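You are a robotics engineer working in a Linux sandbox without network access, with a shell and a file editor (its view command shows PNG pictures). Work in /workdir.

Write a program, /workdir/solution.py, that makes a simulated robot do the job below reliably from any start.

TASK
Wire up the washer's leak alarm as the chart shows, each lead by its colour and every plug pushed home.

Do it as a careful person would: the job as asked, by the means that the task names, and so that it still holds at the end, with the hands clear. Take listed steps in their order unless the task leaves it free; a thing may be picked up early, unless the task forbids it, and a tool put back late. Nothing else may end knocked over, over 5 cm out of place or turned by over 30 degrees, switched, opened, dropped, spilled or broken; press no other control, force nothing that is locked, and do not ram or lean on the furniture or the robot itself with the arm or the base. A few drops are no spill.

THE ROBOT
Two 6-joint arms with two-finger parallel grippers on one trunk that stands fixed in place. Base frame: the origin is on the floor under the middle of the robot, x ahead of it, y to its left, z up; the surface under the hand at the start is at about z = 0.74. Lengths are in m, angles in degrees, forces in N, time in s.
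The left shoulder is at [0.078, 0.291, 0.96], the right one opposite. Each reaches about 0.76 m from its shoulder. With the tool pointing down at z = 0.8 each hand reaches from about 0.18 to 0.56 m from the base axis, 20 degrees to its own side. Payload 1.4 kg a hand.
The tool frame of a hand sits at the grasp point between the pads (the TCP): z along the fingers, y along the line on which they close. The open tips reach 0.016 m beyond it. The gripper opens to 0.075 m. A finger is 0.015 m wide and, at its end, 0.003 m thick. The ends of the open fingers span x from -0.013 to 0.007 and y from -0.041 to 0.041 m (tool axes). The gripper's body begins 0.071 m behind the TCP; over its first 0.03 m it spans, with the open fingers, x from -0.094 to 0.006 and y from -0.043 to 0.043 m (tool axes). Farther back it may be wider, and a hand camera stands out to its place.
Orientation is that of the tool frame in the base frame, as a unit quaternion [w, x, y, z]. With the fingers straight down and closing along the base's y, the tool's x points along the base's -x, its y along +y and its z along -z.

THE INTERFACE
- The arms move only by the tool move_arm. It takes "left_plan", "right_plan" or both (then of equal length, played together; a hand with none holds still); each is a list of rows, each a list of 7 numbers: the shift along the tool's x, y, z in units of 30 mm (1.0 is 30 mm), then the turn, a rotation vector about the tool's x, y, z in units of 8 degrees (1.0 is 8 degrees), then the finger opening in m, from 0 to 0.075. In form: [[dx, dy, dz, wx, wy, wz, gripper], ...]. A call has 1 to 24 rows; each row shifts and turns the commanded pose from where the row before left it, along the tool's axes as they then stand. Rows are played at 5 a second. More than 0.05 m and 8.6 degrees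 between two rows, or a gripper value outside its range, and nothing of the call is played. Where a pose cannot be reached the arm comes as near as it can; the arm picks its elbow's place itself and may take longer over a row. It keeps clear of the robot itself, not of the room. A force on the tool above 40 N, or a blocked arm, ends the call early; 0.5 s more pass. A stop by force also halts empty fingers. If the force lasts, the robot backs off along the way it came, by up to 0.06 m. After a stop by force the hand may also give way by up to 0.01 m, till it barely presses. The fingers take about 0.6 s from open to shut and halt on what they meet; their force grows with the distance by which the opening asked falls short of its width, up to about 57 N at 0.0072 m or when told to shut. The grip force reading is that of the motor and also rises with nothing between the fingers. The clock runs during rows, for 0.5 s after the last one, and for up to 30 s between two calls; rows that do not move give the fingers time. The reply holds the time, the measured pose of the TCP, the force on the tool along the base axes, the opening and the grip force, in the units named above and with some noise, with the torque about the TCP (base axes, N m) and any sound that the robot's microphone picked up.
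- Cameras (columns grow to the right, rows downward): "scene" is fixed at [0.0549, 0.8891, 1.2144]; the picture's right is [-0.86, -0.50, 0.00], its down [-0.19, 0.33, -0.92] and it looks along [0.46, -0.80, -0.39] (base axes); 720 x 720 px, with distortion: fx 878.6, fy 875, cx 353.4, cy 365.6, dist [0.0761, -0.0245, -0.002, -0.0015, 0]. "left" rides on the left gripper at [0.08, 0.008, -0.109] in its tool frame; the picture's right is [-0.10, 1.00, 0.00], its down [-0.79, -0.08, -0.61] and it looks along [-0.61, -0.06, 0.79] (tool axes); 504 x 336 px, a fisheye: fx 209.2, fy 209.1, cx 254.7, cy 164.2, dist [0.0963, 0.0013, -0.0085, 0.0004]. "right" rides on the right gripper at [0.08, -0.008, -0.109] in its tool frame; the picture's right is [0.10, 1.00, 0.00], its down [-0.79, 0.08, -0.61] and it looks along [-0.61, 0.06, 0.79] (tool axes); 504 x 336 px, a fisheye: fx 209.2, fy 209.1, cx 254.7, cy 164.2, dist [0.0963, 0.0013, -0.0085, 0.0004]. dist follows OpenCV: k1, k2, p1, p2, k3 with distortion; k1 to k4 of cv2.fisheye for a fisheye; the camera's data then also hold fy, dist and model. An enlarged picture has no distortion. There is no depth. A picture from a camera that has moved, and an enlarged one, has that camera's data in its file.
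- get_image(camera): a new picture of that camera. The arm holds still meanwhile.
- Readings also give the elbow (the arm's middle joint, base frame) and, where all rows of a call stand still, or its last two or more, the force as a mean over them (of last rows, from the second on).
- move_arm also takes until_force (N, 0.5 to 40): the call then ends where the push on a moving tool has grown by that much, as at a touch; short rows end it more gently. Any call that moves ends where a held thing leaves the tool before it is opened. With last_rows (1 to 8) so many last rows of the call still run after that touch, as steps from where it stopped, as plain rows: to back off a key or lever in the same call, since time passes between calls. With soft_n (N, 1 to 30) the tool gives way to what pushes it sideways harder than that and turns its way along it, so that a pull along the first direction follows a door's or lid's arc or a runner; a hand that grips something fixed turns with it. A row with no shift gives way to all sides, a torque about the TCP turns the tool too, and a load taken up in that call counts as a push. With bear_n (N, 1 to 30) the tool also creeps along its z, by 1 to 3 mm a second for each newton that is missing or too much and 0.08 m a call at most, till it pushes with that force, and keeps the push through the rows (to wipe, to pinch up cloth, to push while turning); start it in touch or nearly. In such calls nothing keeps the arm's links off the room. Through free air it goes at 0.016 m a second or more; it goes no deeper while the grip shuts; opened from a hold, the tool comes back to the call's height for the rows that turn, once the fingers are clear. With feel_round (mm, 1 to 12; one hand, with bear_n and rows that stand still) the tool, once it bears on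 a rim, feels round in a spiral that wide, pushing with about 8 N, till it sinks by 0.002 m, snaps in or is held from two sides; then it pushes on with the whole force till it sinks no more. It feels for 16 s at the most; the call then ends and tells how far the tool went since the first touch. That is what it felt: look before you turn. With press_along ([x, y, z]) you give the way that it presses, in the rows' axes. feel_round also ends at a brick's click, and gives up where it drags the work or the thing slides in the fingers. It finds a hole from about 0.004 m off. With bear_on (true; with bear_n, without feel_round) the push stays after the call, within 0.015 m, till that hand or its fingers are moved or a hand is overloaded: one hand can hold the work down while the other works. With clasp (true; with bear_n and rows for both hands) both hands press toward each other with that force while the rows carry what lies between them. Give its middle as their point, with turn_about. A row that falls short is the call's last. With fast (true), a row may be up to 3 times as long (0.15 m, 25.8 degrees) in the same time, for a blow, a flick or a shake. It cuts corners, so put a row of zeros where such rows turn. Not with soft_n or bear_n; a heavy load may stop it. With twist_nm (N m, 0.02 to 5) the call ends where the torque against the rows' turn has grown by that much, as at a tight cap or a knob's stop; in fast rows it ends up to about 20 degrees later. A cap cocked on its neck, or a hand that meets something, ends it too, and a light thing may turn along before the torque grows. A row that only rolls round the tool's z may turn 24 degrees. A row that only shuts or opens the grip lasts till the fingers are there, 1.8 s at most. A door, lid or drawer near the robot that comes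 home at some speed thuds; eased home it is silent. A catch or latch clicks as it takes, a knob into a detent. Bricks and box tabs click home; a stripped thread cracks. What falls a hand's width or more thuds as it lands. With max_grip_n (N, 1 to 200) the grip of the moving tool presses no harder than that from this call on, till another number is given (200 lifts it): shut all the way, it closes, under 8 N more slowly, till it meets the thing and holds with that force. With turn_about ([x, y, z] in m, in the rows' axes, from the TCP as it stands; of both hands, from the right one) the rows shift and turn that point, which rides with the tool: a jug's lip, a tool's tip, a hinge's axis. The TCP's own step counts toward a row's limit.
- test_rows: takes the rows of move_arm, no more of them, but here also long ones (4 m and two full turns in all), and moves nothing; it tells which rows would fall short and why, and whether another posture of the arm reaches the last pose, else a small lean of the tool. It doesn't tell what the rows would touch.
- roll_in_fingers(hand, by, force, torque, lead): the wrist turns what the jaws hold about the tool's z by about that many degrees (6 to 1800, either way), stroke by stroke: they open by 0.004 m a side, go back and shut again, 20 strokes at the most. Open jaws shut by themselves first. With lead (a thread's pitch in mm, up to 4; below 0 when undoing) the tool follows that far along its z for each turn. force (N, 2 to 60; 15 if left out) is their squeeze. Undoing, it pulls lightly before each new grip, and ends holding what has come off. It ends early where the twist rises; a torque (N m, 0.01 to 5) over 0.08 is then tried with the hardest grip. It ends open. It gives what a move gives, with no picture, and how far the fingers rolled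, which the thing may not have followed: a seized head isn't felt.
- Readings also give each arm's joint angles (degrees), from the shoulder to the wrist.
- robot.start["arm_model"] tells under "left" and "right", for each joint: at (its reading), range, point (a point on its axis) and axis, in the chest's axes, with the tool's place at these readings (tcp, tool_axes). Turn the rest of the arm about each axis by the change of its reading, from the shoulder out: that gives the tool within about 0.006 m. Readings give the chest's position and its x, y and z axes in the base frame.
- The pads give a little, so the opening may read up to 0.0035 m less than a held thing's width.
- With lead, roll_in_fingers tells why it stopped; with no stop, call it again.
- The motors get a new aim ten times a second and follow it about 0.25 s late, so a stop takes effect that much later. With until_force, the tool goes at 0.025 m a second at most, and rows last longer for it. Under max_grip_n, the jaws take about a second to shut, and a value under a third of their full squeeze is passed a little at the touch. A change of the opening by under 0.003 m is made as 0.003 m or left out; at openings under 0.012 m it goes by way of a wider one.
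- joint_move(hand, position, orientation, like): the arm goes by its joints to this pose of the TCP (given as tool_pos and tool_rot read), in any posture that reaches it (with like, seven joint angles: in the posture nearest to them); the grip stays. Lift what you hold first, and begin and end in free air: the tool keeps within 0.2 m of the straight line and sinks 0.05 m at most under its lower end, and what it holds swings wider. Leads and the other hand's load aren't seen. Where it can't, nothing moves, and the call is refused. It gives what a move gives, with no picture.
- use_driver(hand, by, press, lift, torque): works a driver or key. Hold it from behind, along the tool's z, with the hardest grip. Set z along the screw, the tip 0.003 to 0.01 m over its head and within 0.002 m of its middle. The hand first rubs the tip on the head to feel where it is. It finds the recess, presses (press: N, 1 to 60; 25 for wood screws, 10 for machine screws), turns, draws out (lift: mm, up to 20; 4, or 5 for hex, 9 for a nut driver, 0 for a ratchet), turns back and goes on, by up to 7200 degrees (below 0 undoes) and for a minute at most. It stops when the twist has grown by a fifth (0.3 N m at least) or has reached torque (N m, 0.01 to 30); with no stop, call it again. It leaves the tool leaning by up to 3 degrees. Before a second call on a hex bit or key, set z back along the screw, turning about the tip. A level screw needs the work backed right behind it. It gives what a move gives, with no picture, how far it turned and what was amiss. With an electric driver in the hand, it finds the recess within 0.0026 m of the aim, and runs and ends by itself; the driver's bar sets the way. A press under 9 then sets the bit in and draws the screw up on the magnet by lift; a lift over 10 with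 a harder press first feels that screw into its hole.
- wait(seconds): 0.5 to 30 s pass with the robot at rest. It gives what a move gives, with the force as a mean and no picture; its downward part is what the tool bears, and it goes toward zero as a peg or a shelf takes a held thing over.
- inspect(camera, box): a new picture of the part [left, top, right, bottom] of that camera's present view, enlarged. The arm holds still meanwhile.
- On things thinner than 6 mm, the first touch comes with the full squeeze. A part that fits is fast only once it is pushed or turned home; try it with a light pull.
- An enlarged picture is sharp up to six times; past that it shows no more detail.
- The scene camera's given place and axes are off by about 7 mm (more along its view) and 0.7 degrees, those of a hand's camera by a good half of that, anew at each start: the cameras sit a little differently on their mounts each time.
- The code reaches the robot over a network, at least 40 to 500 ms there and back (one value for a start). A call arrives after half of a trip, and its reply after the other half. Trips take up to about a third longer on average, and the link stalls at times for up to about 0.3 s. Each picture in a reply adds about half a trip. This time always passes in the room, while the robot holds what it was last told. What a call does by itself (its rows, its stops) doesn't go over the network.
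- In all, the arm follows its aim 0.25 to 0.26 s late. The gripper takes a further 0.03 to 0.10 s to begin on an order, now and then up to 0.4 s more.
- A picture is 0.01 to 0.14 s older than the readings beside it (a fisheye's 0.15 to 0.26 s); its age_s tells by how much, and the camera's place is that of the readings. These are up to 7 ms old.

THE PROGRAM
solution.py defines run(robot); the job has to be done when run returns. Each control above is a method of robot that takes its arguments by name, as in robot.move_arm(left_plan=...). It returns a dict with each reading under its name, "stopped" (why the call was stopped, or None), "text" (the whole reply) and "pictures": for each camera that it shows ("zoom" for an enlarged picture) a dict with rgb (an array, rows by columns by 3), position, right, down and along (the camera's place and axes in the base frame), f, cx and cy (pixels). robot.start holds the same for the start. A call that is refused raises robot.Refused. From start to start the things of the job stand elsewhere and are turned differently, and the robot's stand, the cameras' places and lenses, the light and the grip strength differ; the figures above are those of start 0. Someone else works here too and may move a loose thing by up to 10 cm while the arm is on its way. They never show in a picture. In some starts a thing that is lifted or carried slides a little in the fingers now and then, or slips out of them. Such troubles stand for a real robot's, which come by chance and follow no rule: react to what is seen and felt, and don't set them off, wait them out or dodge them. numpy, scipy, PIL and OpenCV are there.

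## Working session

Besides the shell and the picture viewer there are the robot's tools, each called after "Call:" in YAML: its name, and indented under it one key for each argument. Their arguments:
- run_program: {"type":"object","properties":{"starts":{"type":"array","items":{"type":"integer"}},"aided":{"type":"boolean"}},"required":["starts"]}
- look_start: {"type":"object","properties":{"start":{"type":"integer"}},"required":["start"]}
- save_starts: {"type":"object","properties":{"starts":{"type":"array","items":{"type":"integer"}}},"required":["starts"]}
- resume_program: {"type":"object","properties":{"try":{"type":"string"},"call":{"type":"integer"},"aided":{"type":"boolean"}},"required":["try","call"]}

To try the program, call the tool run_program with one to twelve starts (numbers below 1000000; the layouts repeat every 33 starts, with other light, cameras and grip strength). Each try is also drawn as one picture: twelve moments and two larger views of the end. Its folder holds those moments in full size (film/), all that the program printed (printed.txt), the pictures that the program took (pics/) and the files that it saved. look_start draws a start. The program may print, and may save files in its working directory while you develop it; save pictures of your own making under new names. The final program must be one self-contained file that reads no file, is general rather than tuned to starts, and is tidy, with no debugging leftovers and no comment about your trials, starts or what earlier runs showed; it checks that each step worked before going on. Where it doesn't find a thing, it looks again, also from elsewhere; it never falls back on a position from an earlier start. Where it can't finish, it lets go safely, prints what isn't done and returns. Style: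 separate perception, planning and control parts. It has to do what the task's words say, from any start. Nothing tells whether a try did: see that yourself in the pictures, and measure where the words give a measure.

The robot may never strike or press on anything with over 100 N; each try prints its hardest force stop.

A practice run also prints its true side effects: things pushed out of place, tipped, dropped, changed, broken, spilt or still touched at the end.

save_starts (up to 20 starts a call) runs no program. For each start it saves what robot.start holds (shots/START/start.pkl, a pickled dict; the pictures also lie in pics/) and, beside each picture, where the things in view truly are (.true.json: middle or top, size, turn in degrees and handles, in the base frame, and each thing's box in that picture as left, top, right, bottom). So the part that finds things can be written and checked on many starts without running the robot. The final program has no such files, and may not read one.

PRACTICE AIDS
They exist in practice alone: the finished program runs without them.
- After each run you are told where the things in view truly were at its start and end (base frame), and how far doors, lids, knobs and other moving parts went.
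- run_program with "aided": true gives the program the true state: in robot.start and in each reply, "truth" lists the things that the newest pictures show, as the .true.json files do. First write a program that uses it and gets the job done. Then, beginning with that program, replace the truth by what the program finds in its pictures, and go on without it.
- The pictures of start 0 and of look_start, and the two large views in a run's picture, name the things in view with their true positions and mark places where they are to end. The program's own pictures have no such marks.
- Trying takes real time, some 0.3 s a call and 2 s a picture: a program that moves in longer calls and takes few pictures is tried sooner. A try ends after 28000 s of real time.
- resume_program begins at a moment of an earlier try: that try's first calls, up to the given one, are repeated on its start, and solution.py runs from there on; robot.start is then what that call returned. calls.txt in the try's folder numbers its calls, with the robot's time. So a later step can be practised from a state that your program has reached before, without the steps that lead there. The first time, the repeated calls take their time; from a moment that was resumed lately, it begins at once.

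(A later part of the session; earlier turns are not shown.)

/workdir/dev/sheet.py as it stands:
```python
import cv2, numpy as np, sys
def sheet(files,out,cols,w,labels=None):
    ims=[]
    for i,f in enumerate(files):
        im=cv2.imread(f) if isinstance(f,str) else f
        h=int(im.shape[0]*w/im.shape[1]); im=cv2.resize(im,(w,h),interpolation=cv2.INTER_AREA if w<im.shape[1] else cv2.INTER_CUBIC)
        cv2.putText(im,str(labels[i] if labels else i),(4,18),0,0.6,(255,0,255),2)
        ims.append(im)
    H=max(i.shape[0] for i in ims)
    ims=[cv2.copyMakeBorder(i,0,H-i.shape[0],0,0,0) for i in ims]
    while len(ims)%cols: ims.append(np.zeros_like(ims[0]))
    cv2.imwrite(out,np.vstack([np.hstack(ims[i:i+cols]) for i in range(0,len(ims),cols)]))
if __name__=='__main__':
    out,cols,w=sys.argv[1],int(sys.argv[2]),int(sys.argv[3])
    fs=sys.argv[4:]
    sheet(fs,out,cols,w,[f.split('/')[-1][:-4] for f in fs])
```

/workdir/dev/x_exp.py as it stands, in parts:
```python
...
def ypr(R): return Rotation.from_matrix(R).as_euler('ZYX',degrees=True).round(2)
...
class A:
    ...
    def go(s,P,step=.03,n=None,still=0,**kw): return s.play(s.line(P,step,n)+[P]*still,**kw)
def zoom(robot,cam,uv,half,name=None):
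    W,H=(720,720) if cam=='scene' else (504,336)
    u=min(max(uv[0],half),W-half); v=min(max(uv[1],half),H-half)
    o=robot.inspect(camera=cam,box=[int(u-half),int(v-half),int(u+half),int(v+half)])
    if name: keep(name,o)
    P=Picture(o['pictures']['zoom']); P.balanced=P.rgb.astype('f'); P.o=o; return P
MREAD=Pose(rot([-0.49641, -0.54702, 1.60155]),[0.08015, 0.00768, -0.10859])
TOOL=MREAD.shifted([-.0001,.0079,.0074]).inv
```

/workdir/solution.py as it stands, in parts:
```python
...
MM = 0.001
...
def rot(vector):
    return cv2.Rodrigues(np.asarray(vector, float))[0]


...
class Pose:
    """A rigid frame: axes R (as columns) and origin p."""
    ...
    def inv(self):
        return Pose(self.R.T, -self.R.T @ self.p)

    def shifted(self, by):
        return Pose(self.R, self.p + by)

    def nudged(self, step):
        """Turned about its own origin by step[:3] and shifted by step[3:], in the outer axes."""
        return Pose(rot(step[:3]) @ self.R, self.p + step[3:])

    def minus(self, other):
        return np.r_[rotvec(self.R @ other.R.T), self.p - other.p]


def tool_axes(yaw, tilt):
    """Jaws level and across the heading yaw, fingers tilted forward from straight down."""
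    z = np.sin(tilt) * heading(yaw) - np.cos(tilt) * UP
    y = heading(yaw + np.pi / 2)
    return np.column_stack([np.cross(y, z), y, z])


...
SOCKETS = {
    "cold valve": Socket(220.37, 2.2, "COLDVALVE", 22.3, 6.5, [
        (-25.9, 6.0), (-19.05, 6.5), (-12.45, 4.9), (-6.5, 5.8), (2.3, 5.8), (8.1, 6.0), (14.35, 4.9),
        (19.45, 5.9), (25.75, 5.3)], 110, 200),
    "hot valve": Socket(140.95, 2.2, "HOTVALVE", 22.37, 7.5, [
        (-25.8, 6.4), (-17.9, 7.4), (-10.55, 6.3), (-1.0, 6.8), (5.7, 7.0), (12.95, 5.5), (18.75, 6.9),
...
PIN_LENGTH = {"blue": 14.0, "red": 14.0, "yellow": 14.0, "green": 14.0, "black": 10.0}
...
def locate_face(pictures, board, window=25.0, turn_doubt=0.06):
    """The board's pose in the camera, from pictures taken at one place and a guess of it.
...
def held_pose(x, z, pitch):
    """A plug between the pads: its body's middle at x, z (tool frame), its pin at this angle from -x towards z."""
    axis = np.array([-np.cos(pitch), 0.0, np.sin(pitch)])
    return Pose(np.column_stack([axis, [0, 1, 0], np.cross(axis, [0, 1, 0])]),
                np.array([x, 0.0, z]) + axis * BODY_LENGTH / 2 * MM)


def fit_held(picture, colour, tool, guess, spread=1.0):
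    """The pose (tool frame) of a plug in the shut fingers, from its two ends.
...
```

```bash
cd /workdir; cat src/c_face.py src/d_plug.py
```

```text
# ======================================================================================
# Perception: the board's front
# ======================================================================================

FACE_SCALE = 4.0  # pixels per mm in straightened views of the front


def draw_letter(letter, width, height):
    """A bold sans-serif capital that fills a box of this many pixels."""
    thin = np.zeros((400, 400), np.uint8)
    cv2.putText(thin, letter, (40, 330), cv2.FONT_HERSHEY_SIMPLEX, 11, 255, 1)
    x, y, w, h = cv2.boundingRect(thin)
    rows, columns = np.nonzero(thin)
    pen = int(height * 0.19) | 1
    bold = np.zeros((height, width), np.uint8)
    bold[((rows - y) / (h - 1) * (height - pen) + pen // 2).round().astype(int),
         ((columns - x) / max(w - 1, 1) * max(width - pen, 0) + min(pen, width) // 2).round().astype(int)] = 1
    return cv2.dilate(bold, np.ones((pen, pen), np.uint8))


def face_marks():
    """The letters and holes of the front: name, place (y, z in mm) and a small grey template."""
    fine, marks = 6, []
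    scale = FACE_SCALE * fine

    def shrink(image):
        return cv2.GaussianBlur(cv2.resize(image.astype(np.float32), None, fx=1 / fine, fy=1 / fine,
                                           interpolation=cv2.INTER_AREA), (0, 0), 0.7)

    def canvas(half_width, half_height):
        return np.zeros([(2 * int(half * FACE_SCALE) + 1) * fine for half in (half_height, half_width)])

    for name, socket in SOCKETS.items():
        for letter, (offset, width) in zip(socket.label, socket.letters):
            if letter == "I":
                continue
            ink = canvas(width / 2 + 0.5, socket.text_height / 2 + 1.2)
            w, h = 2 * round(width * scale / 2), 2 * round(socket.text_height * scale / 2)
            top, left = (ink.shape[0] - h) // 2, (ink.shape[1] - w) // 2
            ink[top:top + h, left:left + w] = draw_letter(letter, w, h)
            marks.append((letter, (socket.y - offset, socket.text_z), shrink(ink * (socket.ink - socket.face))))
        hole = canvas(socket.bore + 1.8, socket.bore + 1.8)
        radius = np.hypot(*(np.indices(hole.shape) - (len(hole) - 1) / 2)) / scale
        grey = np.where(radius < socket.bore, 55, np.where(radius < socket.bore + 0.65, 165, socket.face))
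        marks.append((name, (socket.y, 0.0), shrink(grey)))
    return marks


MARKS = face_marks()
MARK_PLACES = np.array([(0.0, *place) for _, place, _ in MARKS]) * MM


def peak_offset(before, at, after):
    return float(np.clip(0.5 * (before - after) / min(before - 2 * at + after, -1e-6), -1, 1))


def match_marks(picture, board, window, peaks, least):
    """Looks for each mark within window mm of where the board's pose (in the camera) puts it.

    Returns the marks' numbers and the places on the front (y, z in mm) where they were seen.
    """
    grey = cv2.cvtColor(picture.rgb, cv2.COLOR_RGB2GRAY).astype(np.float32)
    numbers, places = [], []
    shown = picture.inside(picture.pixels(board(MARK_PLACES)), 4 if peaks == 1 else -40)
    for number in np.flatnonzero(shown):
        _, (y, z), template = MARKS[number]
        reach = int(window * FACE_SCALE)
        rows, columns = (np.arange(-(n // 2 + reach), n // 2 + reach + 1) / FACE_SCALE for n in template.shape)
        grid = np.stack(np.broadcast_arrays(0.0, y - columns[None], z - rows[:, None]), -1) * MM
        score = cv2.matchTemplate(sample(grey, picture.pixels(board(grid))), template, cv2.TM_CCOEFF_NORMED)
        for _ in range(peaks):
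            _, best, _, (u, v) = cv2.minMaxLoc(score)
            if best < least:
                break
            if 0 < u < 2 * reach and 0 < v < 2 * reach:
                numbers.append(number)
                places.append((y - (u - reach + peak_offset(*score[v, u - 1:u + 2])) / FACE_SCALE,
                               z - (v - reach + peak_offset(*score[v - 1:v + 2, u])) / FACE_SCALE))
            cv2.circle(score, (u, v), int(3 * FACE_SCALE), 0.0, -1)
    return np.array(numbers, int), np.array(places).reshape(-1, 2)


def agreeing(numbers, places):
    """Which matches fit one small shift, turn and change of scale of the whole front."""
    model = MARK_PLACES[numbers, 1:] @ [1, 1j] / MM
    seen = places @ [1, 1j]
    i, j = np.nonzero((model[:, None] - model[None]).real > 12)
    gain = (seen[i] - seen[j]) / (model[i] - model[j])
    fair = (np.abs(np.abs(gain) - 1) < 0.17) & (np.abs(np.angle(gain)) < 0.14)
    if not fair.any():
        return np.zeros(len(numbers), bool)
    i, gain = i[fair][:4000], gain[fair][:4000]
    miss = np.abs(gain[:, None] * (model[None] - model[i, None]) + seen[i, None] - seen[None])
    return miss[np.argmax(np.clip(1 - (miss / 2.0) ** 2, 0, 1).sum(1))] < 2.0


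FaceFit = namedtuple("FaceFit", "board information marks error")


def locate_face(pictures, board, window=25.0, turn_doubt=0.06):
    """The board's pose in the camera, from pictures taken at one place and a guess of it.

    The information matrix is for a turn about the board's origin and a shift, in the camera's axes.
    Returns None where too little of the front is recognised.
    """
    guess = board
    for step, reach in enumerate((window, 2.5, 1.2)):
        points, seen, owners, names = [], [], [], []
        for picture in pictures[:1] if step == 0 else pictures:
            numbers, places = match_marks(picture, board, reach, *((3, 0.62) if step == 0 else (1, 0.76)))
            if step == 0 and len(numbers):
                keep = agreeing(numbers, places)
                numbers, places = numbers[keep], places[keep]
            points.append(MARK_PLACES[numbers])
            seen.append(picture.pixels(board(np.c_[np.zeros(len(places)), places] * MM)))
            owners.append(picture)
            names += [MARKS[n][0] for n in numbers]
        if len(names) < 5:
            return None
        noise = 1.0 if step == 0 else 0.25
        weights = np.repeat([2.0 if name in SOCKETS else 1.0 for name in names], 2) / noise

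        def misses(change, start=board):
            pose = start.nudged(change)
            return np.concatenate([(o.pixels(pose(p)) - s).ravel() / (0.6 + o.focal[0] / 1500)
                                   for o, p, s in zip(owners, points, seen)]) * weights

        def cost(change, start=board):
            miss = misses(change)
            return np.r_[miss / (1 + (miss / 1.5) ** 2) ** 0.25, start.nudged(change).minus(guess)[:3] / turn_doubt]

        fit = least_squares(cost, np.zeros(6), x_scale=[0.01] * 3 + [0.001] * 3, method="lm")
        good = (np.abs(misses(fit.x)).reshape(-1, 2) < 4).all(1)
        board = board.nudged(fit.x)
    if good.sum() < 6 or good.mean() < 0.6:
        return None
    slopes = fit.jac[:-3][np.repeat(good, 2)]
    return FaceFit(board, slopes.T @ slopes, [name for name, ok in zip(names, good) if ok],
                   float(np.sqrt(np.mean(misses(fit.x)[np.repeat(good, 2)] ** 2))))


# ======================================================================================
# Perception: colours, plugs and fingers
# ======================================================================================

TABLE_COLOUR = np.array([205.0, 190.0, 155.0])
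HUES = {"blue": (220, 30, 0.30), "green": (128, 38, 0.28), "red": (2, 13, 0.50), "yellow": (47, 9, 0.58)}


def ramp(value, middle, width):
    return np.clip(0.5 + (value - middle) / width, 0, 1)


def likeness(rgb, colour):
    """How much (0 to 1) white-balanced pixels look like a lead of this colour."""
    hue, saturation, value = np.moveaxis(cv2.cvtColor(rgb.astype(np.float32) / 255, cv2.COLOR_RGB2HSV), -1, 0)
    if colour == "black":
        return ramp(-value, -0.36, 0.14) * ramp(-saturation * value, -0.15, 0.06)
    middle, spread, least = HUES[colour]
    off = np.abs((hue - middle + 180) % 360 - 180)
    return ramp(-off, -spread, 6) * ramp(saturation, least, 0.16) * ramp(value, 0.28 if colour == "yellow" else 0.1, 0.1)


def find_edges(picture, colour, uv, normals, reach):
    """Along each outward normal, how far off (pixels) the colour's region ends, and whether it does."""
    step, side = 0.5, 8
    along = np.arange(-reach - side * step, reach + side * step + 0.01, step)
    tangents = normals[:, ::-1] * [1, -1]
    line = uv[:, None] + along[None, :, None] * normals[:, None]
    rgb = np.mean([sample(picture.balanced, line + k * tangents[:, None]) for k in (-1, 0, 1)], 0)
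    total = np.cumsum(np.pad(likeness(rgb, colour), ((0, 0), (1, 0))), 1)
    at = np.arange(side, len(along) - side)
    drop = ((total[:, at] - total[:, at - side]) - (total[:, at + side + 1] - total[:, at + 1])) / side
    rough = at[np.argmax(drop - 0.15 * np.abs(along[at]) / reach, 1)]
    slope = np.linalg.norm(np.gradient(cv2.GaussianBlur(rgb, (7, 1), 1.2), axis=1), axis=2)
    near = rough[:, None] + np.arange(-4, 5)
    strength = np.take_along_axis(slope, near, 1)
    strength = np.maximum(strength - 0.6 * strength.max(1, keepdims=True), 0) + 1e-9
    offsets = (strength * along[near]).sum(1) / strength.sum(1)
    return offsets, (drop.max(1) > 0.45) & picture.inside(uv, 5)


def rim(picture, plug, profile):
    """The outline of a turned part: points in the plug's frame, their outward normals, and its polygon."""
    angles = np.linspace(0, 2 * np.pi, 60, endpoint=False)
    points = np.array([(s, r * np.cos(a), r * np.sin(a)) for s, r in profile for a in angles]) * MM
    uv = picture.pixels(plug(points)).astype(np.float32)
    order = cv2.convexHull(uv, returnPoints=False)[:, 0]
    order = np.r_[order, order[0]]
    length = np.r_[0, np.cumsum(np.linalg.norm(np.diff(uv[order], axis=0), axis=1))]

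    def resample(values, where):
        return np.column_stack([np.interp(where % length[-1], length, column) for column in values[order].T])

    where = np.linspace(0, length[-1], 100 if profile is PLUG_PROFILE else 40, endpoint=False)
    normals = unit((resample(uv, where + 1) - resample(uv, where - 1))[:, ::-1] * [1, -1])
    normals *= np.sign(((resample(uv, where) - uv.mean(0)) * normals).sum(1, keepdims=True))
    return resample(points, where), normals, uv[order]


def plug_outline(picture, plug):
    """Where a plug in this pose (in the camera) would stand out from its background."""
    def clear_of(polygon, points):
        return np.array([cv2.pointPolygonTest(polygon, tuple(p), True) < -2 for p in picture.pixels(plug(points))])

    body, body_normals, body_polygon = rim(picture, plug, PLUG_PROFILE)
    relief, relief_normals, _ = rim(picture, plug, RELIEF_PROFILE)
    tail = rim(picture, plug, [RELIEF_PROFILE[0], (-36.0, 3.3), (-60.0, 5.0)])[2]
    keep_body = clear_of(tail, body)
    keep_relief = clear_of(body_polygon, relief) & (relief[:, 0] > -35.5 * MM)
    return np.r_[body[keep_body], relief[keep_relief]], np.r_[body_normals[keep_body], relief_normals[keep_relief]]


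PlugFit = namedtuple("PlugFit", "pose front rear seen")


def fit_plug(picture, colour, guess, prior, visible=None, reaches=(4.0, 2.0, 1.0, 0.6)):
    """Fits the plug's outline to the picture; prior gives further residuals for a pose.

    Tells also which share of the front end, of the rear end and of the whole outline was matched.
    """
    plug = guess
    for reach in reaches:
        points, normals = plug_outline(picture, plug)
        if visible is not None:
            keep = visible(plug(points))
            points, normals = points[keep], normals[keep]
        if len(points) < 12:
            return PlugFit(plug, 0.0, 0.0, 0.0)
        per_mm = picture.focal[0] * MM / plug.p[2]
        uv = picture.pixels(plug(points))
        offsets, found = find_edges(picture, colour, uv, normals, max(reach * per_mm, 2.0))
        target = uv + offsets[:, None] * normals
        noise = max(0.2 * per_mm, 0.7) * max(reach, 1.0)

        def moved(change, start=plug):
            return Pose(start.R @ rot([0, *change[:2]]), start.p + change[2:])

        def misses(change):
            return ((picture.pixels(moved(change)(points)) - target) * normals).sum(1) / noise

        def cost(change):
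            miss = misses(change)[found]
            return np.r_[0.5 * miss / np.sqrt(1 + (miss / 2) ** 2), prior(moved(change)), change / 0.3]

        change = least_squares(cost, np.zeros(5), x_scale=[0.02] * 2 + [0.001] * 3, method="lm").x
        good = found & (np.abs(misses(change)) < 2.2)
        plug = moved(change)
    front, rear = points[:, 0] > -1.5 * MM, (points[:, 0] < -24 * MM) & (points[:, 0] > -26.1 * MM)
    return PlugFit(plug, *(float(good[part].sum() / max(part.sum(), 1)) for part in (front, rear)), float(good.mean()))


def fit_fingers(picture, tool, opening):
    """The tool's true pose in the camera, from the outline of the open fingers; None if it is not plain."""
    corners = np.array(FINGER_EDGE)
    edge = np.vstack([np.linspace(a, b, n)[1:-1] for a, b, n in zip(corners, corners[1:], (22, 12))])
    outward = np.gradient(edge, axis=0)[:, ::-1] * [-1, 1]
    edge, outward = np.r_[edge, [(1.6, 16.0)] * 3], np.r_[unit(outward), [(0.0, 1.0)] * 3]
    points = np.array([(FINGER_BACK, s * (opening / MM / 2 + y), z) for s in (1, -1) for y, z in edge]) * MM
    outward = np.array([(0.0, s * y, z) for s in (1, -1) for y, z in outward]) * MM
    for reach in (10.0, 5.0, 2.5, 1.0, 0.7):
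        uv = picture.pixels(tool(points))
        along = unit(picture.pixels(tool(points + np.cross(outward, [1, 0, 0]))) - uv)
        normals = along[:, ::-1] * [1, -1]
        normals *= np.sign(((picture.pixels(tool(points + outward)) - uv) * normals).sum(1, keepdims=True))
        per_mm = picture.focal[0] * MM / tool.p[2]
        offsets, found = find_edges(picture, "black", uv, normals, reach * per_mm)

        def misses(shift, start=tool):
            return (((picture.pixels(start(points) + shift) - uv) * normals).sum(1) - offsets) / per_mm

        shift = least_squares(lambda s: np.r_[misses(s)[found] / (0.15 * reach), s / 0.02], np.zeros(3),
                              loss="cauchy", x_scale=MM).x
        good = found & (np.abs(misses(shift)) < 0.4)
        tool = tool.shifted(shift)
    return tool if good.reshape(2, -1).mean(1).min() > 0.6 else None


def between_fingers(picture, tool, points):
    """Which points (camera frame) of a held plug are seen free of the fingers."""
    eye, spots = tool.inv.p, tool.inv(points)
    back = eye + (spots - eye) * ((FINGER_BACK * MM - eye[0]) / (spots[:, :1] - eye[0]))
    gap = (BODY_RADIUS - 1.2) * MM
    covered = (spots[:, 0] < FINGER_BACK * MM) & (back[:, 2] < 17 * MM) & (np.abs(back[:, 1]) > gap)
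    return ~covered & (np.abs(spots[:, 1]) < gap)


def held_pose(x, z, pitch):
    """A plug between the pads: its body's middle at x, z (tool frame), its pin at this angle from -x towards z."""
    axis = np.array([-np.cos(pitch), 0.0, np.sin(pitch)])
    return Pose(np.column_stack([axis, [0, 1, 0], np.cross(axis, [0, 1, 0])]),
                np.array([x, 0.0, z]) + axis * BODY_LENGTH / 2 * MM)


def fit_held(picture, colour, tool, guess, spread=1.0):
    """The pose (tool frame) of a plug in the shut fingers, from its two ends.

    The fingers shade it, so the ends are found as sharp changes of colour of the right shape.
    """
    smooth = cv2.GaussianBlur(np.sqrt(picture.balanced / 255) * 255, (0, 0), 1.0)
    slopes = [cv2.Sobel(smooth, cv2.CV_32F, dx, 1 - dx) / 8 for dx in (1, 0)]
    own = cv2.GaussianBlur(np.maximum(likeness(picture.balanced, colour), 0.7 * likeness(picture.balanced, "black")),
                           (0, 0), 1.5)
    middle = guess([-BODY_LENGTH / 2 * MM, 0, 0])
    start = np.array([middle[0], middle[2], np.arctan2(guess.R[2, 0], -guess.R[0, 0])])
    sight = unit(middle - tool.inv.p)[[0, 2]]
    per_mm = picture.focal[0] * MM / tool(middle)[2]

    def pose_of(v):
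        across, deeper, turn, sideways = v
        x, z = start[:2] + deeper * sight + across * np.array([-sight[1], sight[0]])
        return held_pose(x, z, start[2] + turn).shifted([0, sideways, 0])

    def outline(v):
        plug = tool @ pose_of(v)
        points, normals = plug_outline(picture, plug)
        ends = (points[:, 0] > -0.8 * MM) | ((points[:, 0] < -24.5 * MM) & (points[:, 0] > -26.1 * MM))
        keep = ends & between_fingers(picture, tool, plug(points))
        return points[keep], normals[keep], picture.pixels(plug(points[keep]))

    def edginess(uv, normals):
        slope = sum(sample(s, uv) * normals[..., k, None] for k, s in enumerate(slopes))
        drop = sample(own, uv - 3 * normals) - sample(own, uv + 3 * normals)
        return np.sqrt(np.minimum(np.linalg.norm(slope, axis=2), 25) / 25) * np.clip(0.55 + 0.7 * drop, 0.1, 1)

    best, best_score = None, -1.0
    shifts = np.arange(-7 * spread, 7 * spread + 0.01, 0.25) * MM
    for turn in np.radians(np.arange(-15 * spread, 15 * spread + 0.01, 1.0)):
        points, normals, uv = outline((0, 0, turn, 0))
        front = points[:, 0] > -10 * MM
        if min(front.sum(), (~front).sum()) < 3:
            continue
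        motion = (picture.pixels((tool @ pose_of((MM, 0, turn, 0)))(points)) - uv) / MM
        value = edginess(uv + shifts[:, None, None] * motion, normals[None])
        score = value[:, front].mean(1) + value[:, ~front].mean(1) - (shifts / 0.03) ** 2 - (turn / 1.2) ** 2
        if score.max() > best_score:
            best, best_score = np.array([shifts[score.argmax()], 0, turn, 0]), score.max()
    if best is None:
        return PlugFit(guess, 0.0, 0.0, 0.0)
    for reach in (0.7, 0.5, 0.4):
        points, normals, uv = outline(best)
        along = np.linspace(-reach, reach, 21) * per_mm
        value = edginess(uv[None] + along[:, None, None] * normals[None], normals[None])
        found = value.max(0) > 0.2
        sharp = np.linalg.norm(sum(sample(s, uv[None] + along[:, None, None] * normals[None]) * normals[:, k, None]
                                   for k, s in enumerate(slopes)), axis=2) * (value > 0.6 * value.max(0))
        sharp = np.maximum(sharp - 0.75 * sharp.max(0), 0) + 1e-9
        target = uv + ((sharp * along[:, None]).sum(0) / sharp.sum(0))[:, None] * normals

        def misses(v):
            return ((picture.pixels((tool @ pose_of(v))(points)) - target) * normals).sum(1) / per_mm

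        def cost(v):
            miss = misses(v)[found] / 0.2
            return np.r_[0.5 * miss / np.sqrt(1 + (miss / 2) ** 2), v / [0.01, 0.001 * spread, 0.3, 0.0004]]

        best = least_squares(cost, best, x_scale=[MM, MM, 0.02, MM], method="lm").x
    good, front = found & (np.abs(misses(best)) < 0.3), points[:, 0] > -10 * MM
    return PlugFit(pose_of(best), *(float(good[part].sum() / max(part.sum(), 1)) for part in (front, ~front)),
                   float(best_score / 2))
```

```bash
cd /workdir; cat dev/x_exp.py dev/lib.py dev/show.py; cat runs/007_start0/calls.txt; tail -n 80 solution.py
```

```text
import pickle
np.set_printoptions(precision=4, suppress=True, linewidth=170)
def ypr(R): return Rotation.from_matrix(R).as_euler('ZYX',degrees=True).round(2)
def qR(q): return Rotation.from_quat([*q[1:],q[0]]).as_matrix()
ST=pickle.load(open('/workdir/shots/0/start.pkl','rb'))
LOG={}
def keep(name,o):
    LOG[name]=o; pickle.dump(LOG,open('log.pkl','wb')); return o
class Kin:
    IDX=[0,1,3,4,5,6]
    def __init__(s,start,side):
        m=start['arm_model'][side]; C=np.array(start['chest axes']).T; c=np.array(start['chest position'])
        s.q0=np.radians(np.array(m['at'])[s.IDX]); s.lim=np.radians(np.array(m['range'])[s.IDX])
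        s.pt=np.array(m['point'])[s.IDX]@C.T+c; s.ax=unit(np.array(m['axis'])[s.IDX]@C.T)
        s.T0=Pose(Rotation.from_matrix(C@np.array(m['tool_axes']).T).as_matrix(),C@np.array(m['tcp'])+c)
    def fk(s,q,jac=False):
        T=Pose(); A=[];P=[]
        for a,p,d in zip(s.ax,s.pt,q-s.q0):
            A.append(T.R@a); P.append(T(p)); Rj=rot(a*d); T=T@Pose(Rj,p-Rj@p)
        T=T@s.T0
        if not jac: return T
        A=np.array(A); return T,np.vstack([A.T,np.cross(A,T.p-np.array(P)).T])
class A:
    def __init__(s,robot,side,cmd=None,g=.075):
        s.r,s.side,s.g=robot,side,g; s.k=Kin(ST,side); s.upd(robot.start); s.cmd=cmd or s.T
    def upd(s,o):
        s.o=o; s.T=Pose(qR(o[s.side+'_tool_rot']),o[s.side+'_tool_pos']); s.q=np.radians(np.array(o[s.side+'_joint angles'])[Kin.IDX]); s.F=np.array(o[s.side+'_wrist_force'])
    def play(s,path,quiet=False,**kw):
        rows=[]
        for P in path:
            d=s.cmd.inv@P; rows.append([float(v) for v in (*(d.p/.03),*(np.degrees(rotvec(d.R))/8),s.g)]); s.cmd=P
        for i in range(0,len(rows),24):
            o=s.r.move_arm(**{s.side+'_plan':rows[i:i+24]},**kw); s.upd(o)
            if o['stopped']: break
        if not quiet:
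            J=s.k.fk(s.q,True)[1]; e=s.T.minus(s.cmd)
            print(f"t={o['clock']:.1f}",s.T.p,'e',(e[3:]*1000).round(1),'dq',np.degrees(np.linalg.solve(J,e)).round(2),'F',s.F,'w',o[s.side+'_gripper_width'],o['stopped'] or '',[l for l in o['text'].split('\n') if ': ' not in l[:40] and l!=o['stopped']] or '')
        return o
    def line(s,P,step=.03,n=None):
        d=P.minus(s.cmd); n=n or max(1,int(np.ceil(max(np.linalg.norm(d[3:])/step,np.degrees(np.linalg.norm(d[:3]))/7))))
        return [s.cmd.nudged(d*(k+1)/n) for k in range(n)]
    def go(s,P,step=.03,n=None,still=0,**kw): return s.play(s.line(P,step,n)+[P]*still,**kw)
def zoom(robot,cam,uv,half,name=None):
    W,H=(720,720) if cam=='scene' else (504,336)
    u=min(max(uv[0],half),W-half); v=min(max(uv[1],half),H-half)
    o=robot.inspect(camera=cam,box=[int(u-half),int(v-half),int(u+half),int(v+half)])
    if name: keep(name,o)
    P=Picture(o['pictures']['zoom']); P.balanced=P.rgb.astype('f'); P.o=o; return P
MREAD=Pose(rot([-0.49641, -0.54702, 1.60155]),[0.08015, 0.00768, -0.10859])
TOOL=MREAD.shifted([-.0001,.0079,.0074]).inv
import glob,pickle,sys,time
exec(''.join(open(f).read() for f in sorted(glob.glob('/workdir/src/*.py'))))
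np.set_printoptions(precision=4, suppress=True, linewidth=170)
sys.path.insert(0,'/workdir/dev')
from sheet import sheet
def bgr(im): return cv2.cvtColor(np.ascontiguousarray(im),cv2.COLOR_RGB2BGR)
def ypr(R): return Rotation.from_matrix(R).as_euler('ZYX',degrees=True).round(2)
def draw_plug(P,plug,im=None,col=(0,255,255),k=2):
    im=cv2.resize(bgr(P.rgb),None,fx=k,fy=k,interpolation=cv2.INTER_CUBIC) if im is None else im
    pts,_=plug_outline(P,plug)
    for u in P.pixels(plug(pts)): cv2.circle(im,tuple(((u+.5)*k*16-8).round().astype(int)),16,col,-1,cv2.LINE_AA,4)
    u=P.pixels(plug([.014,0,0])); cv2.drawMarker(im,tuple(((u+.5)*k).astype(int)),(255,0,255),cv2.MARKER_CROSS,10)
    return im
import pickle,sys,cv2,glob
sys.path.insert(0,'dev')
from sheet import sheet
run=sorted(glob.glob('runs/*'))[-1]
L=pickle.load(open(run+'/log.pkl','rb'))
def g(k):
    p=list(L[k]['pictures'].values())[0]; im=cv2.cvtColor(p['rgb'],cv2.COLOR_RGB2BGR)
    return im if im.shape[0]==720 else im[::-1,::-1].copy()
ks=sys.argv[1:] or [k for k in L if L[k].get('pictures')]
sheet([g(k) for k in ks],'view/a.png',min(4,len(ks)),504 if len(ks)>3 else 600,ks); print(run)
1 2.5 s move_arm
2 2.7 s inspect
3 6.2 s move_arm
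4 7.4 s move_arm
5 9.4 s move_arm
6 9.7 s inspect
7 10.9 s move_arm
8 11.2 s inspect
9 13.3 s move_arm
10 13.6 s inspect
11 14.0 s inspect
12 14.4 s get_image

        def misses(v):
            return ((picture.pixels((tool @ pose_of(v))(points)) - target) * normals).sum(1) / per_mm

        def cost(v):
            miss = misses(v)[found] / 0.2
            return np.r_[0.5 * miss / np.sqrt(1 + (miss / 2) ** 2), v / [0.01, 0.001 * spread, 0.3, 0.0004]]

        best = least_squares(cost, best, x_scale=[MM, MM, 0.02, MM], method="lm").x
    good, front = found & (np.abs(misses(best)) < 0.3), points[:, 0] > -10 * MM
    return PlugFit(pose_of(best), *(float(good[part].sum() / max(part.sum(), 1)) for part in (front, ~front)),
                   float(best_score / 2))


import pickle
np.set_printoptions(precision=4, suppress=True, linewidth=170)
def ypr(R): return Rotation.from_matrix(R).as_euler('ZYX',degrees=True).round(2)
def qR(q): return Rotation.from_quat([*q[1:],q[0]]).as_matrix()
ST=pickle.load(open('/workdir/shots/0/start.pkl','rb'))
LOG={}
def keep(name,o):
    LOG[name]=o; pickle.dump(LOG,open('log.pkl','wb')); return o
class Kin:
    IDX=[0,1,3,4,5,6]
    def __init__(s,start,side):
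        m=start['arm_model'][side]; C=np.array(start['chest axes']).T; c=np.array(start['chest position'])
        s.q0=np.radians(np.array(m['at'])[s.IDX]); s.lim=np.radians(np.array(m['range'])[s.IDX])
        s.pt=np.array(m['point'])[s.IDX]@C.T+c; s.ax=unit(np.array(m['axis'])[s.IDX]@C.T)
        s.T0=Pose(Rotation.from_matrix(C@np.array(m['tool_axes']).T).as_matrix(),C@np.array(m['tcp'])+c)
    def fk(s,q,jac=False):
        T=Pose(); A=[];P=[]
        for a,p,d in zip(s.ax,s.pt,q-s.q0):
            A.append(T.R@a); P.append(T(p)); Rj=rot(a*d); T=T@Pose(Rj,p-Rj@p)
        T=T@s.T0
        if not jac: return T
        A=np.array(A); return T,np.vstack([A.T,np.cross(A,T.p-np.array(P)).T])
class A:
    def __init__(s,robot,side,cmd=None,g=.075):
        s.r,s.side,s.g=robot,side,g; s.k=Kin(ST,side); s.upd(robot.start); s.cmd=cmd or s.T
    def upd(s,o):
        s.o=o; s.T=Pose(qR(o[s.side+'_tool_rot']),o[s.side+'_tool_pos']); s.q=np.radians(np.array(o[s.side+'_joint angles'])[Kin.IDX]); s.F=np.array(o[s.side+'_wrist_force'])
    def play(s,path,quiet=False,**kw):
        rows=[]
        for P in path:
            d=s.cmd.inv@P; rows.append([float(v) for v in (*(d.p/.03),*(np.degrees(rotvec(d.R))/8),s.g)]); s.cmd=P
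        for i in range(0,len(rows),24):
            o=s.r.move_arm(**{s.side+'_plan':rows[i:i+24]},**kw); s.upd(o)
            if o['stopped']: break
        if not quiet:
            J=s.k.fk(s.q,True)[1]; e=s.T.minus(s.cmd)
            print(f"t={o['clock']:.1f}",s.T.p,'e',(e[3:]*1000).round(1),'dq',np.degrees(np.linalg.solve(J,e)).round(2),'F',s.F,'w',o[s.side+'_gripper_width'],o['stopped'] or '',[l for l in o['text'].split('\n') if ': ' not in l[:40] and l!=o['stopped']] or '')
        return o
    def line(s,P,step=.03,n=None):
        d=P.minus(s.cmd); n=n or max(1,int(np.ceil(max(np.linalg.norm(d[3:])/step,np.degrees(np.linalg.norm(d[:3]))/7))))
        return [s.cmd.nudged(d*(k+1)/n) for k in range(n)]
    def go(s,P,step=.03,n=None,still=0,**kw): return s.play(s.line(P,step,n)+[P]*still,**kw)
def zoom(robot,cam,uv,half,name=None):
    W,H=(720,720) if cam=='scene' else (504,336)
    u=min(max(uv[0],half),W-half); v=min(max(uv[1],half),H-half)
    o=robot.inspect(camera=cam,box=[int(u-half),int(v-half),int(u+half),int(v+half)])
    if name: keep(name,o)
    P=Picture(o['pictures']['zoom']); P.balanced=P.rgb.astype('f'); P.o=o; return P
MREAD=Pose(rot([-0.49641, -0.54702, 1.60155]),[0.08015, 0.00768, -0.10859])
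TOOL=MREAD.shifted([-.0001,.0079,.0074]).inv
def run(robot):
    print('arm_model' in robot.start)
    L=A(robot,'left',Pose(tool_axes(np.radians(2),np.radians(30)),[.44,.27,.79]),0.0)
    C=L.cmd.shifted([-.02,0,0]); L.go(C)
    J=L.k.fk(L.q,True)[1]
    for j in range(6):
        for s in (1,-1,1):
            dq=np.zeros(6); dq[j]=s*np.radians(1.6 if j<3 else 3); print(j,s,end=' '); L.go(C.nudged(J@dq))
    for amp in (1,):
      for trial in range(3):
        L.go(C.shifted(np.random.uniform(-.008,.008,3)))
        d=np.radians([.5,.5,.6,.6,.6,.6])
        L.play([C.nudged(J@(d*a*(-1)**k)) for k,a in enumerate(np.linspace(2,.4,11)) for _ in range(2)]+[C])
    o=robot.joint_move(hand='left',position=list(C.p),orientation=[float(v) for v in np.roll(Rotation.from_matrix(C.R).as_quat(),1)],like=L.o['left_joint angles']); print(o['text'][-300:],o['clock']); L.upd(o); L.go(C)
    print(robot.test_rows(left_plan=[[0,0,1,0,0,0,0]])['text'])
    print(robot.test_rows(left_plan=[[-20,0,1,0,0,0,0]]))
```

```bash
cd /workdir; python - <<'E'
import pickle
L=pickle.load(open('runs/007_start0/log.pkl','rb'))
print(L.keys())
for k,o in L.items():
    if 'pictures' in o and o['pictures']:
        p=list(o['pictures'].values())[0]; print(k,{a:b for a,b in p.items() if a!='rgb'}, o['text'][:200])
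E
cat runs/007_start0/printed.txt; cat dev/t7.py dev/t6.py; ls runs/007_start0 runs/007_start0/pics
```

```text
dict_keys(['a', 'b', 'c', 'd', 'e'])
a {'position': array([0.2219, 0.2327, 0.8032]), 'right': array([0.2337, 0.971 , 0.0491]), 'down': array([ 0.3611, -0.1336,  0.9229]), 'along': array([ 0.9028, -0.198 , -0.3818]), 'f': 1208.5, 'cx': 256.3, 'cy': 428.1, 'age_s': 0.195} 5.78 times; it has an f, cx and cy of its own
b {'position': array([0.2169, 0.2349, 0.8417]), 'right': array([0.2344, 0.9709, 0.0505]), 'down': array([ 0.3701, -0.137 ,  0.9188]), 'along': array([ 0.8989, -0.1967, -0.3914]), 'f': 1208.5, 'cx': 256.3, 'cy': 428.1, 'age_s': 0.195} 5.78 times; it has an f, cx and cy of its own
c {'position': array([0.3123, 0.2747, 0.846 ]), 'right': array([0.0428, 0.9978, 0.051 ]), 'down': array([ 0.3673, -0.0632,  0.928 ]), 'along': array([ 0.9291, -0.021 , -0.3691]), 'f': 1208.5, 'cx': 256.3, 'cy': 428.1, 'age_s': 0.174} 5.78 times; it has an f, cx and cy of its own
d {'position': array([0.3123, 0.2746, 0.846 ]), 'right': array([0.0428, 0.9978, 0.051 ]), 'down': array([ 0.3672, -0.0632,  0.928 ]), 'along': array([ 0.9292, -0.021 , -0.3691]), 'f': 448.8, 'cx': 253.9, 'cy': 332.0, 'age_s': 0.195} 2.15 times; it has an f, cx and cy of its own
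e {'position': array([0.0549, 0.8891, 1.2144]), 'right': array([-0.865 , -0.5017,  0.    ]), 'down': array([-0.1938,  0.3341, -0.9224]), 'along': array([ 0.4628, -0.7979, -0.3862]), 'f': 878.6, 'cx': 353.4, 'cy': 365.6, 'fy': 875.0, 'dist': array([ 0.0761, -0.0245, -0.002 , -0.0015,  0.    ]), 'model': 'radial', 'age_s': 0.082} taken
left t=7.4 cmd [0.3447 0.2056 0.7508] err mm [-0.7  0.  -1.8] rot [-0.21  0.16  0.51] F [ 1.4 -1.5 -1.5] w 0.035 0.0 stop None []
left t=9.4 cmd [0.3447 0.2056 0.7508] err mm [-0.4  1.2 -1.8] rot [-0.03  0.26  0.32] F [ 1.4 -0.4  1. ] w 0.0124 56.6 stop None []
left t=10.9 cmd [0.3447 0.2056 0.7908] err mm [-5.8  3.8 -4.4] rot [0.23 0.71 0.38] F [ 0.   0.1 -2.3] w 0.0124 56.9 stop None []
left t=13.3 cmd [0.44 0.27 0.79] err mm [-2.   2.7  3.7] rot [ 0.08 -0.63  0.39] F [-1.   0.3  0.1] w 0.0124 56.7 stop None []
[{'name': 'blue lead', 'centre': [0.309, 0.237, 0.757], 'corners': [[0.284, 0.29, 0.753], [0.243, 0.235, 0.742], [0.331, 0.121, 0.747], [0.429, 0.272, 0.792]], 'top_z': 0.792}, {'name': 'blue plug', 'centre': [0.453, 0.272, 0.792], 'size': [0.014, 0.014, 0.05], 'yaw': -90.0, 'tilt': 91, 'foot_top_z': [0.784, 0.801]}, {'name': 'blue plug', 'centre': [0.348, 0.105, 0.747], 'size': [0.014, 0.014, 0.05], 'yaw': -134.0, 'tilt': 90, 'foot_top_z': [0.739, 0.755]}, {'name': 'red lead', 'centre': [0.402, 0.45, 0.743], 'corners': [[0.363, 0.5, 0.742], [0.337, 0.436, 0.742], [0.472, 0.379, 0.747], [0.501, 0.467, 0.747]], 'top_z': 0.747}, {'name': 'red plug', 'centre': [0.523, 0.459, 0.747], 'size': [0.014, 0.014, 0.05], 'yaw': -108.0, 'tilt': 90, 'foot_top_z': [0.74, 0.754]}, {'name': 'red plug', 'centre': [0.494, 0.372, 0.747], 'size': [0.014, 0.014, 0.05], 'yaw': -108.0, 'tilt': 90, 'foot_top_z': [0.74, 0.754]}, {'name': 'yellow lead', 'centre':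 [0.26, -0.032, 0.744], 'corners': [[0.346, 0.017, 0.747], [0.201, -0.003, 0.745], [0.2, -0.065, 0.742], [0.351, -0.068, 0.747]], 'top_z': 0.747}, {'name': 'yellow plug', 'centre': [0.369, 0.02, 0.747], 'size': [0.014, 0.014, 0.05], 'yaw': -83.0, 'tilt': 90, 'foot_top_z': [0.739, 0.755]}, {'name': 'yellow plug', 'centre': [0.374, -0.065, 0.747], 'size': [0.014, 0.014, 0.05], 'yaw': -85.0, 'tilt': 90, 'foot_top_z': [0.74, 0.754]}, {'name': 'green lead', 'centre': [0.307, 0.041, 0.743], 'corners': [[0.261, 0.085, 0.742], [0.242, 0.025, 0.742], [0.375, -0.025, 0.747], [0.411, 0.07, 0.747]], 'top_z': 0.747}, {'name': 'green plug', 'centre': [0.433, 0.065, 0.747], 'size': [0.014, 0.014, 0.05], 'yaw': -103.0, 'tilt': 90, 'foot_top_z': [0.74, 0.754]}, {'name': 'green plug', 'centre': [0.398, -0.027, 0.747], 'size': [0.014, 0.014, 0.05], 'yaw': -96.0, 'tilt': 90, 'foot_top_z': [0.74, 0.754]}, {'name': 'black lead', 'centre': [0.562, -0.363, 0.743], 'corners': [[0.64, -0.301, 0.747], [0.497, -0.345, 0.742], [0.508, -0.402, 0.742], [0.658, -0.392, 0.747]], 'top_z': 0.747}, {'name': 'black plug', 'centre': [0.661, -0.297, 0.747], 'size': [0.014, 0.014, 0.046], 'yaw': -79.0, 'tilt': 90, 'foot_top_z': [0.74, 0.754]}, {'name': 'black plug', 'centre': [0.678, -0.388, 0.747], 'size': [0.014, 0.014, 0.046], 'yaw': -79.0, 'tilt': 90, 'foot_top_z': [0.74, 0.754]}, {'name': 'wiring chart', 'centre': [0.721, 0.144, 0.873], 'size': [0.42, 0.193, 0.265], 'yaw': -84.0, 'tilt': 0, 'foot_top_z': [0.74, 1.005]}]
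from lib import *
for side in ('left','right'):
    out=[]
    for i in range(33):
        st=pickle.load(open(f'shots/{i}/start.pkl','rb')); m=st['arm_model'][side]; P=Picture(st['pictures'][side]); P.balanced=P.rgb.astype('f')
        T=Pose(Rotation.from_matrix(np.array(m['tool_axes']).T).as_matrix(),st[side+'_tool_pos']); g=P.read.inv@T
        f=fit_fingers(P,g@Pose(p=[0,0,-.007]),st[side+'_gripper_width'])
        if f is not None: out.append((g.inv@f).p*1000)
    print(side,len(out),np.mean(out,0),np.std(out,0))
from lib import *
L5=pickle.load(open('runs/005_start0/log.pkl','rb'));L6=pickle.load(open('runs/006_start0/log.pkl','rb'));L4=pickle.load(open('runs/004_start0/log.pkl','rb'))
def qR(q): return Rotation.from_quat([*q[1:],q[0]]).as_matrix()
for side in ('left','right'):
    ms=[]
    for i in range(33):
        st=pickle.load(open(f'shots/{i}/start.pkl','rb')); T=Pose(qR(st[side+'_tool_rot']),st[side+'_tool_pos']); m=T.inv@Picture(st['pictures'][side]).read; ms.append(np.r_[rotvec(m.R),m.p])
    print(side,np.mean(ms,0).round(5).tolist(),np.std(ms,0))
    if side=='left': m=np.mean(ms,0); cam=Pose(rot(m[:3]),m[3:])
def contour(o):
    P=Picture(o['pictures']['zoom']); g=cv2.resize(cv2.GaussianBlur(P.rgb.max(2),(0,0),.6),None,fx=4,fy=4,interpolation=cv2.INTER_CUBIC)
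    m=cv2.morphologyEx((g<115).astype('uint8'),cv2.MORPH_OPEN,np.ones((5,5)))
    cs=[c[:,0] for c in cv2.findContours(m,0,1)[0] if len(c)>600]; uv=(np.vstack(cs)+.5)/4-.5
    return np.c_[(uv-P.centre)/P.focal,np.ones(len(uv))]@cam.R.T
from PIL import Image
data=[(contour(L5['fc']),0),(contour(L6['a']),35),(contour(L5['m2']),75),(contour(L4['e']),20)]
for dy in ([-.0,.007,0],):
  im=np.full((900,1500,3),255,'uint8')
  for (d,w),col in zip(data,[(0,0,255),(0,160,0),(255,0,0),(0,0,0)]):
    c=cam.p+dy; p=(c+d*((.006-c[0])/d[:,:1]))*1000
    for s,off in ((1,1100),(-1,400)):
        q=p[p[:,1]*s>0]; 
        for y,z in q[:,1:]: cv2.circle(im,(int(off+(y-s*w/2)*16),int(500-z*16)),0,col)
  for z in range(-25,30,5): cv2.line(im,(0,500-z*16),(1500,500-z*16),(220,220,220)); cv2.putText(im,str(z),(0,500-z*16),0,.5,(0,0,0))
  for off in (400,1100):
    for y in range(-20,21,5): cv2.line(im,(off+y*16,0),(off+y*16,900),(220,220,220) if y else (120,120,120))
cv2.imwrite('view/a.png',im)
runs/007_start0:
calls.txt
film
film.png
log.pkl
pics
printed.txt
solution.py

runs/007_start0/pics:
007_zoom.json
007_zoom.png
009_zoom.json
009_zoom.png
012_zoom.json
012_zoom.png
013_zoom.json
013_zoom.png
014_scene.json
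014_scene.png
```

View /workdir/start0/pics/000_scene.png

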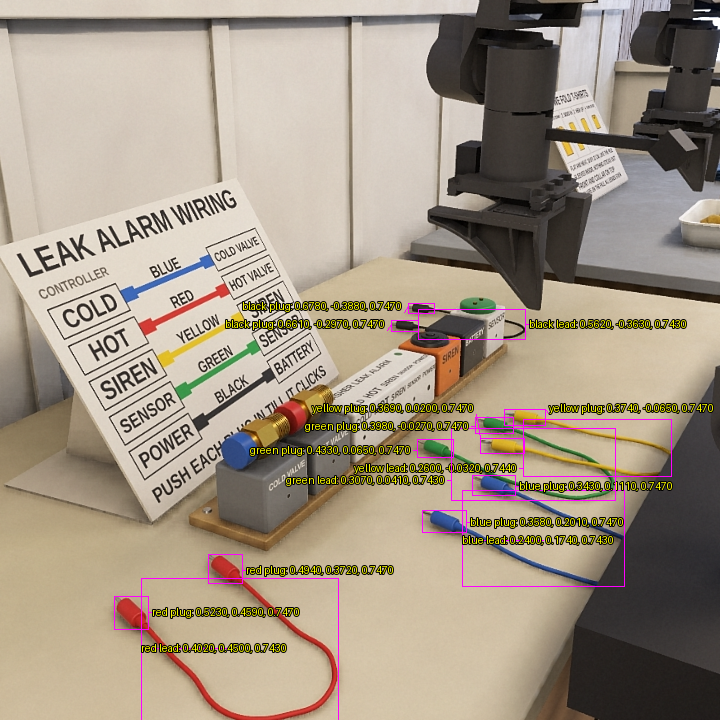

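```bash
cd /workdir; cat >> dev/x_exp.py <<'E'
def balance(P,table=None):
    P.balanced=P.rgb.astype('f'); return P
def look(robot,L,board,held,sock,name=None,colour='blue',zoomheld=False):
    """board in read frame guess -> (board in read frame, held)"""
    cam=L.T@MREAD
    P=zoom(robot,L.side,(254,140),80,name)
    f=locate_face([P],P.read.inv@board,window=15)
    Q=zoom(robot,L.side,(254,135),42,name and name+'h') if zoomheld else P
    h=fit_held(Q,colour,TOOL,held)
    if f is None: print('noface'); return board,held
    b=P.read@f.board
    plug=f.board.inv@TOOL@h.pose
    tip=plug([PIN_LENGTH[colour]*MM,0,0])/MM-[0,SOCKETS[sock].y,0]
    print('  tip',tip.round(2),'ypr',ypr(plug.R),'held',(h.pose.p/MM).round(1),ypr(h.pose.R)[1],round(h.front,2),round(h.rear,2),len(f.marks),round(f.error,2),'board',b.p,ypr(b.R))
    L.cam=P.read; L.plug=plug; L.tip=tip
    return b,h.pose
def aim(L,board,held,sock,standoff,colour='blue',turn=True):
    """read tool pose that puts the tip at standoff"""
    want=board@Pose(p=[-(standoff+PIN_LENGTH[colour])*MM,SOCKETS[sock].y*MM,0])
    rel=MREAD@TOOL@held
    now=L.T@rel
    ax=np.cross(now.R[:,0],want.R[:,0])
    R=rot(ax)@now.R if turn else now.R
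    return Pose(R,want.p)@rel.inv
E
cat src/*.py dev/x_exp.py > solution.py; cat >> solution.py <<'E'
def run(robot):
    L=A(robot,'left',Pose(tool_axes(np.radians(2),np.radians(30)),[.44,.27,.79]),0.0)
    board=Pose(Rotation.from_euler('ZYX',[2.9,3.6,1.1],degrees=True).as_matrix(),[.486,.056,.769])
    held=held_pose(-.0147+.013*np.cos(.593),.0234-.013*np.sin(.593),.593)
    S='cold valve'
    board,held=look(robot,L,board,held,S,'a',zoomheld=True)
    for k,so in enumerate((12,12,5,5,5)):
        T=aim(L,board,held,S,so,turn=k<2)
        L.go(L.cmd.nudged(T.minus(L.T)))
        board,held=look(robot,L,board,held,S,f'b{k}')
    o=L.go(L.cmd.shifted(board.R[:,0]*.03),step=.003,until_force=25); print(o['text'])
    board,held=look(robot,L,board,held,S,'c')
E
```

```text
(no output)
```

Call:
resume_program:
  try: "007_start0"
  call: 9

```text
start 0: the program ran to its end; ended at 25 s after 14 calls; force stops 0; side effects: leak blue lead a is still touched; picture: runs/009_start0/film.png
truly, at the start (base frame, m): blue lead middle [0.24, 0.174, 0.743]; blue plug middle [0.358, 0.201, 0.747], turned -99.0 degrees; blue plug middle [0.343, 0.111, 0.747], turned -99.0 degrees; red lead middle [0.402, 0.45, 0.743]; red plug middle [0.523, 0.459, 0.747], turned -108.0 degrees; red plug middle [0.494, 0.372, 0.747], turned -108.0 degrees; yellow lead middle [0.26, -0.032, 0.744]; yellow plug middle [0.369, 0.02, 0.747], turned -83.0 degrees; yellow plug middle [0.374, -0.065, 0.747], turned -85.0 degrees; green lead middle [0.307, 0.041, 0.743]; green plug middle [0.433, 0.065, 0.747], turned -103.0 degrees; green plug middle [0.398, -0.027, 0.747], turned -96.0 degrees; black lead middle [0.562, -0.363, 0.743]; black plug middle [0.661, -0.297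, 0.747], turned -79.0 degrees; black plug middle [0.678, -0.388, 0.747], turned -79.0 degrees
truly, at the end (base frame, m): blue lead middle [0.32, 0.243, 0.753]; blue plug middle [0.468, 0.282, 0.778], turned -90.0 degrees; blue plug middle [0.348, 0.106, 0.747], turned -138.0 degrees; red lead middle [0.402, 0.45, 0.743]; red plug middle [0.523, 0.459, 0.747], turned -108.0 degrees; red plug middle [0.494, 0.372, 0.747], turned -108.0 degrees; yellow lead middle [0.26, -0.032, 0.744]; yellow plug middle [0.369, 0.02, 0.747], turned -83.0 degrees; yellow plug middle [0.374, -0.065, 0.747], turned -85.0 degrees; green lead middle [0.307, 0.041, 0.743]; green plug middle [0.433, 0.065, 0.747], turned -103.0 degrees; green plug middle [0.398, -0.027, 0.747], turned -96.0 degrees; black lead middle [0.562, -0.363, 0.743]; black plug middle [0.661, -0.297, 0.747], turned -79.0 degrees; black plug middle [0.678, -0.388, 0.747], turned -79.0 degrees; wiring chart middle [0.721, 0.144, 0.873], turned -84.0 degrees
  tip [ -4.43 -10.01  13.48] ypr [-0.45 -0.79 -0.95] held [-15.3   0.3  23.1] -33.44 1.0 1.0 9 0.62 board [0.486  0.0562 0.7697] [2.81 3.51 1.04]
t=15.2 [0.4309 0.2799 0.7841] e [1.  0.9 6.1] dq [-0.05 -1.18  0.11  0.47  0.27  0.18] F [ 0.  -0.7  0.8] w 0.0124  ["left joints allow a turn about the tool's z of: [130.0, -110.0]"]
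noface
t=16.7 [0.4268 0.2816 0.7806] e [-0.4  1.   5.4] dq [-0.   -1.19  0.24  0.6   0.35  0.16] F [-0.1 -0.7  0.9] w 0.0124  ["left joints allow a turn about the tool's z of: [130.0, -110.0]"]
noface
t=18.2 [0.4298 0.2823 0.7772] e [-5.8  1.4  1.6] dq [-0.09 -1.23  1.55 -0.43  0.18  0.12] F [-2.2  0.2  0.1] w 0.0124  ["left joints allow a turn about the tool's z of: [130.0, -110.0]"]
noface
t=19.7 [0.4386 0.282  0.7824] e [-2.3  1.5  2.9] dq [-0.12 -1.21  1.42 -1.04  0.22  0.07] F [-2.4 -0.1  0.3] w 0.0124  ["left joints allow a turn about the tool's z of: [130.0, -110.0]"]
noface
t=21.2 [0.4386 0.2821 0.7825] e [1.2 1.7 4.6] dq [-0.19 -0.96  0.43 -0.31  0.18  0.  ] F [ 0.2  0.  -0.3] w 0.0124  ["left joints allow a turn about the tool's z of: [130.0, -110.0]"]
noface
t=24.8 [0.4539 0.2827 0.7805] e [-13.5   0.9   4.4] dq [ 0.07 -2.34  2.04  1.5   0.25  0.17] F [-8.4  0.7  6.8] w 0.0124  ["left joints allow a turn about the tool's z of: [120.0, -110.0]"]
clock: 24.8
left_tool_pos: [0.4539, 0.2827, 0.7805]
left_tool_rot: [0.243, -0.022, 0.97, 0.008]
left_wrist_force: [-8.4, 0.7, 6.8]
left_moment: [0.05, -0.29, 0.02]
left_gripper_width: 0.0124
left_gripper_force: 56.7
left_joint angles: [3.2, 28.0, 0.0, 121.3, 2.8, 93.0, 5.1]
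left_elbow: [0.2039, 0.2919, 1.1931]
right_tool_pos: [0.2709, -0.4481, 0.9909]
right_tool_rot: [-0.005, 0.003, 1.0, -0.008]
right_wrist_force: [0.2, 0.1, 0.1]
right_moment: [-0.04, -0.03, 0.02]
right_gripper_width: 0.075
right_gripper_force: 0.0
right_joint angles: [-29.6, 5.0, 0.0, 97.0, 78.1, 91.0, -29.2]
right_elbow: [0.0969, -0.3209, 1.223]
left joints allow a turn about the tool's z of: [120.0, -110.0]
chest position: [-0.0001, -0.0, 0.9599]
chest axes: [[1.0, 0.0, 0.0002], [0.0, 1.0, 0.0001], [-0.0002, -0.0001, 1.0]]
noface
```

```bash
cd /workdir; python dev/show.py a ah b0 b1 b2 b3 b4 c
```

```text
runs/009_start0
```

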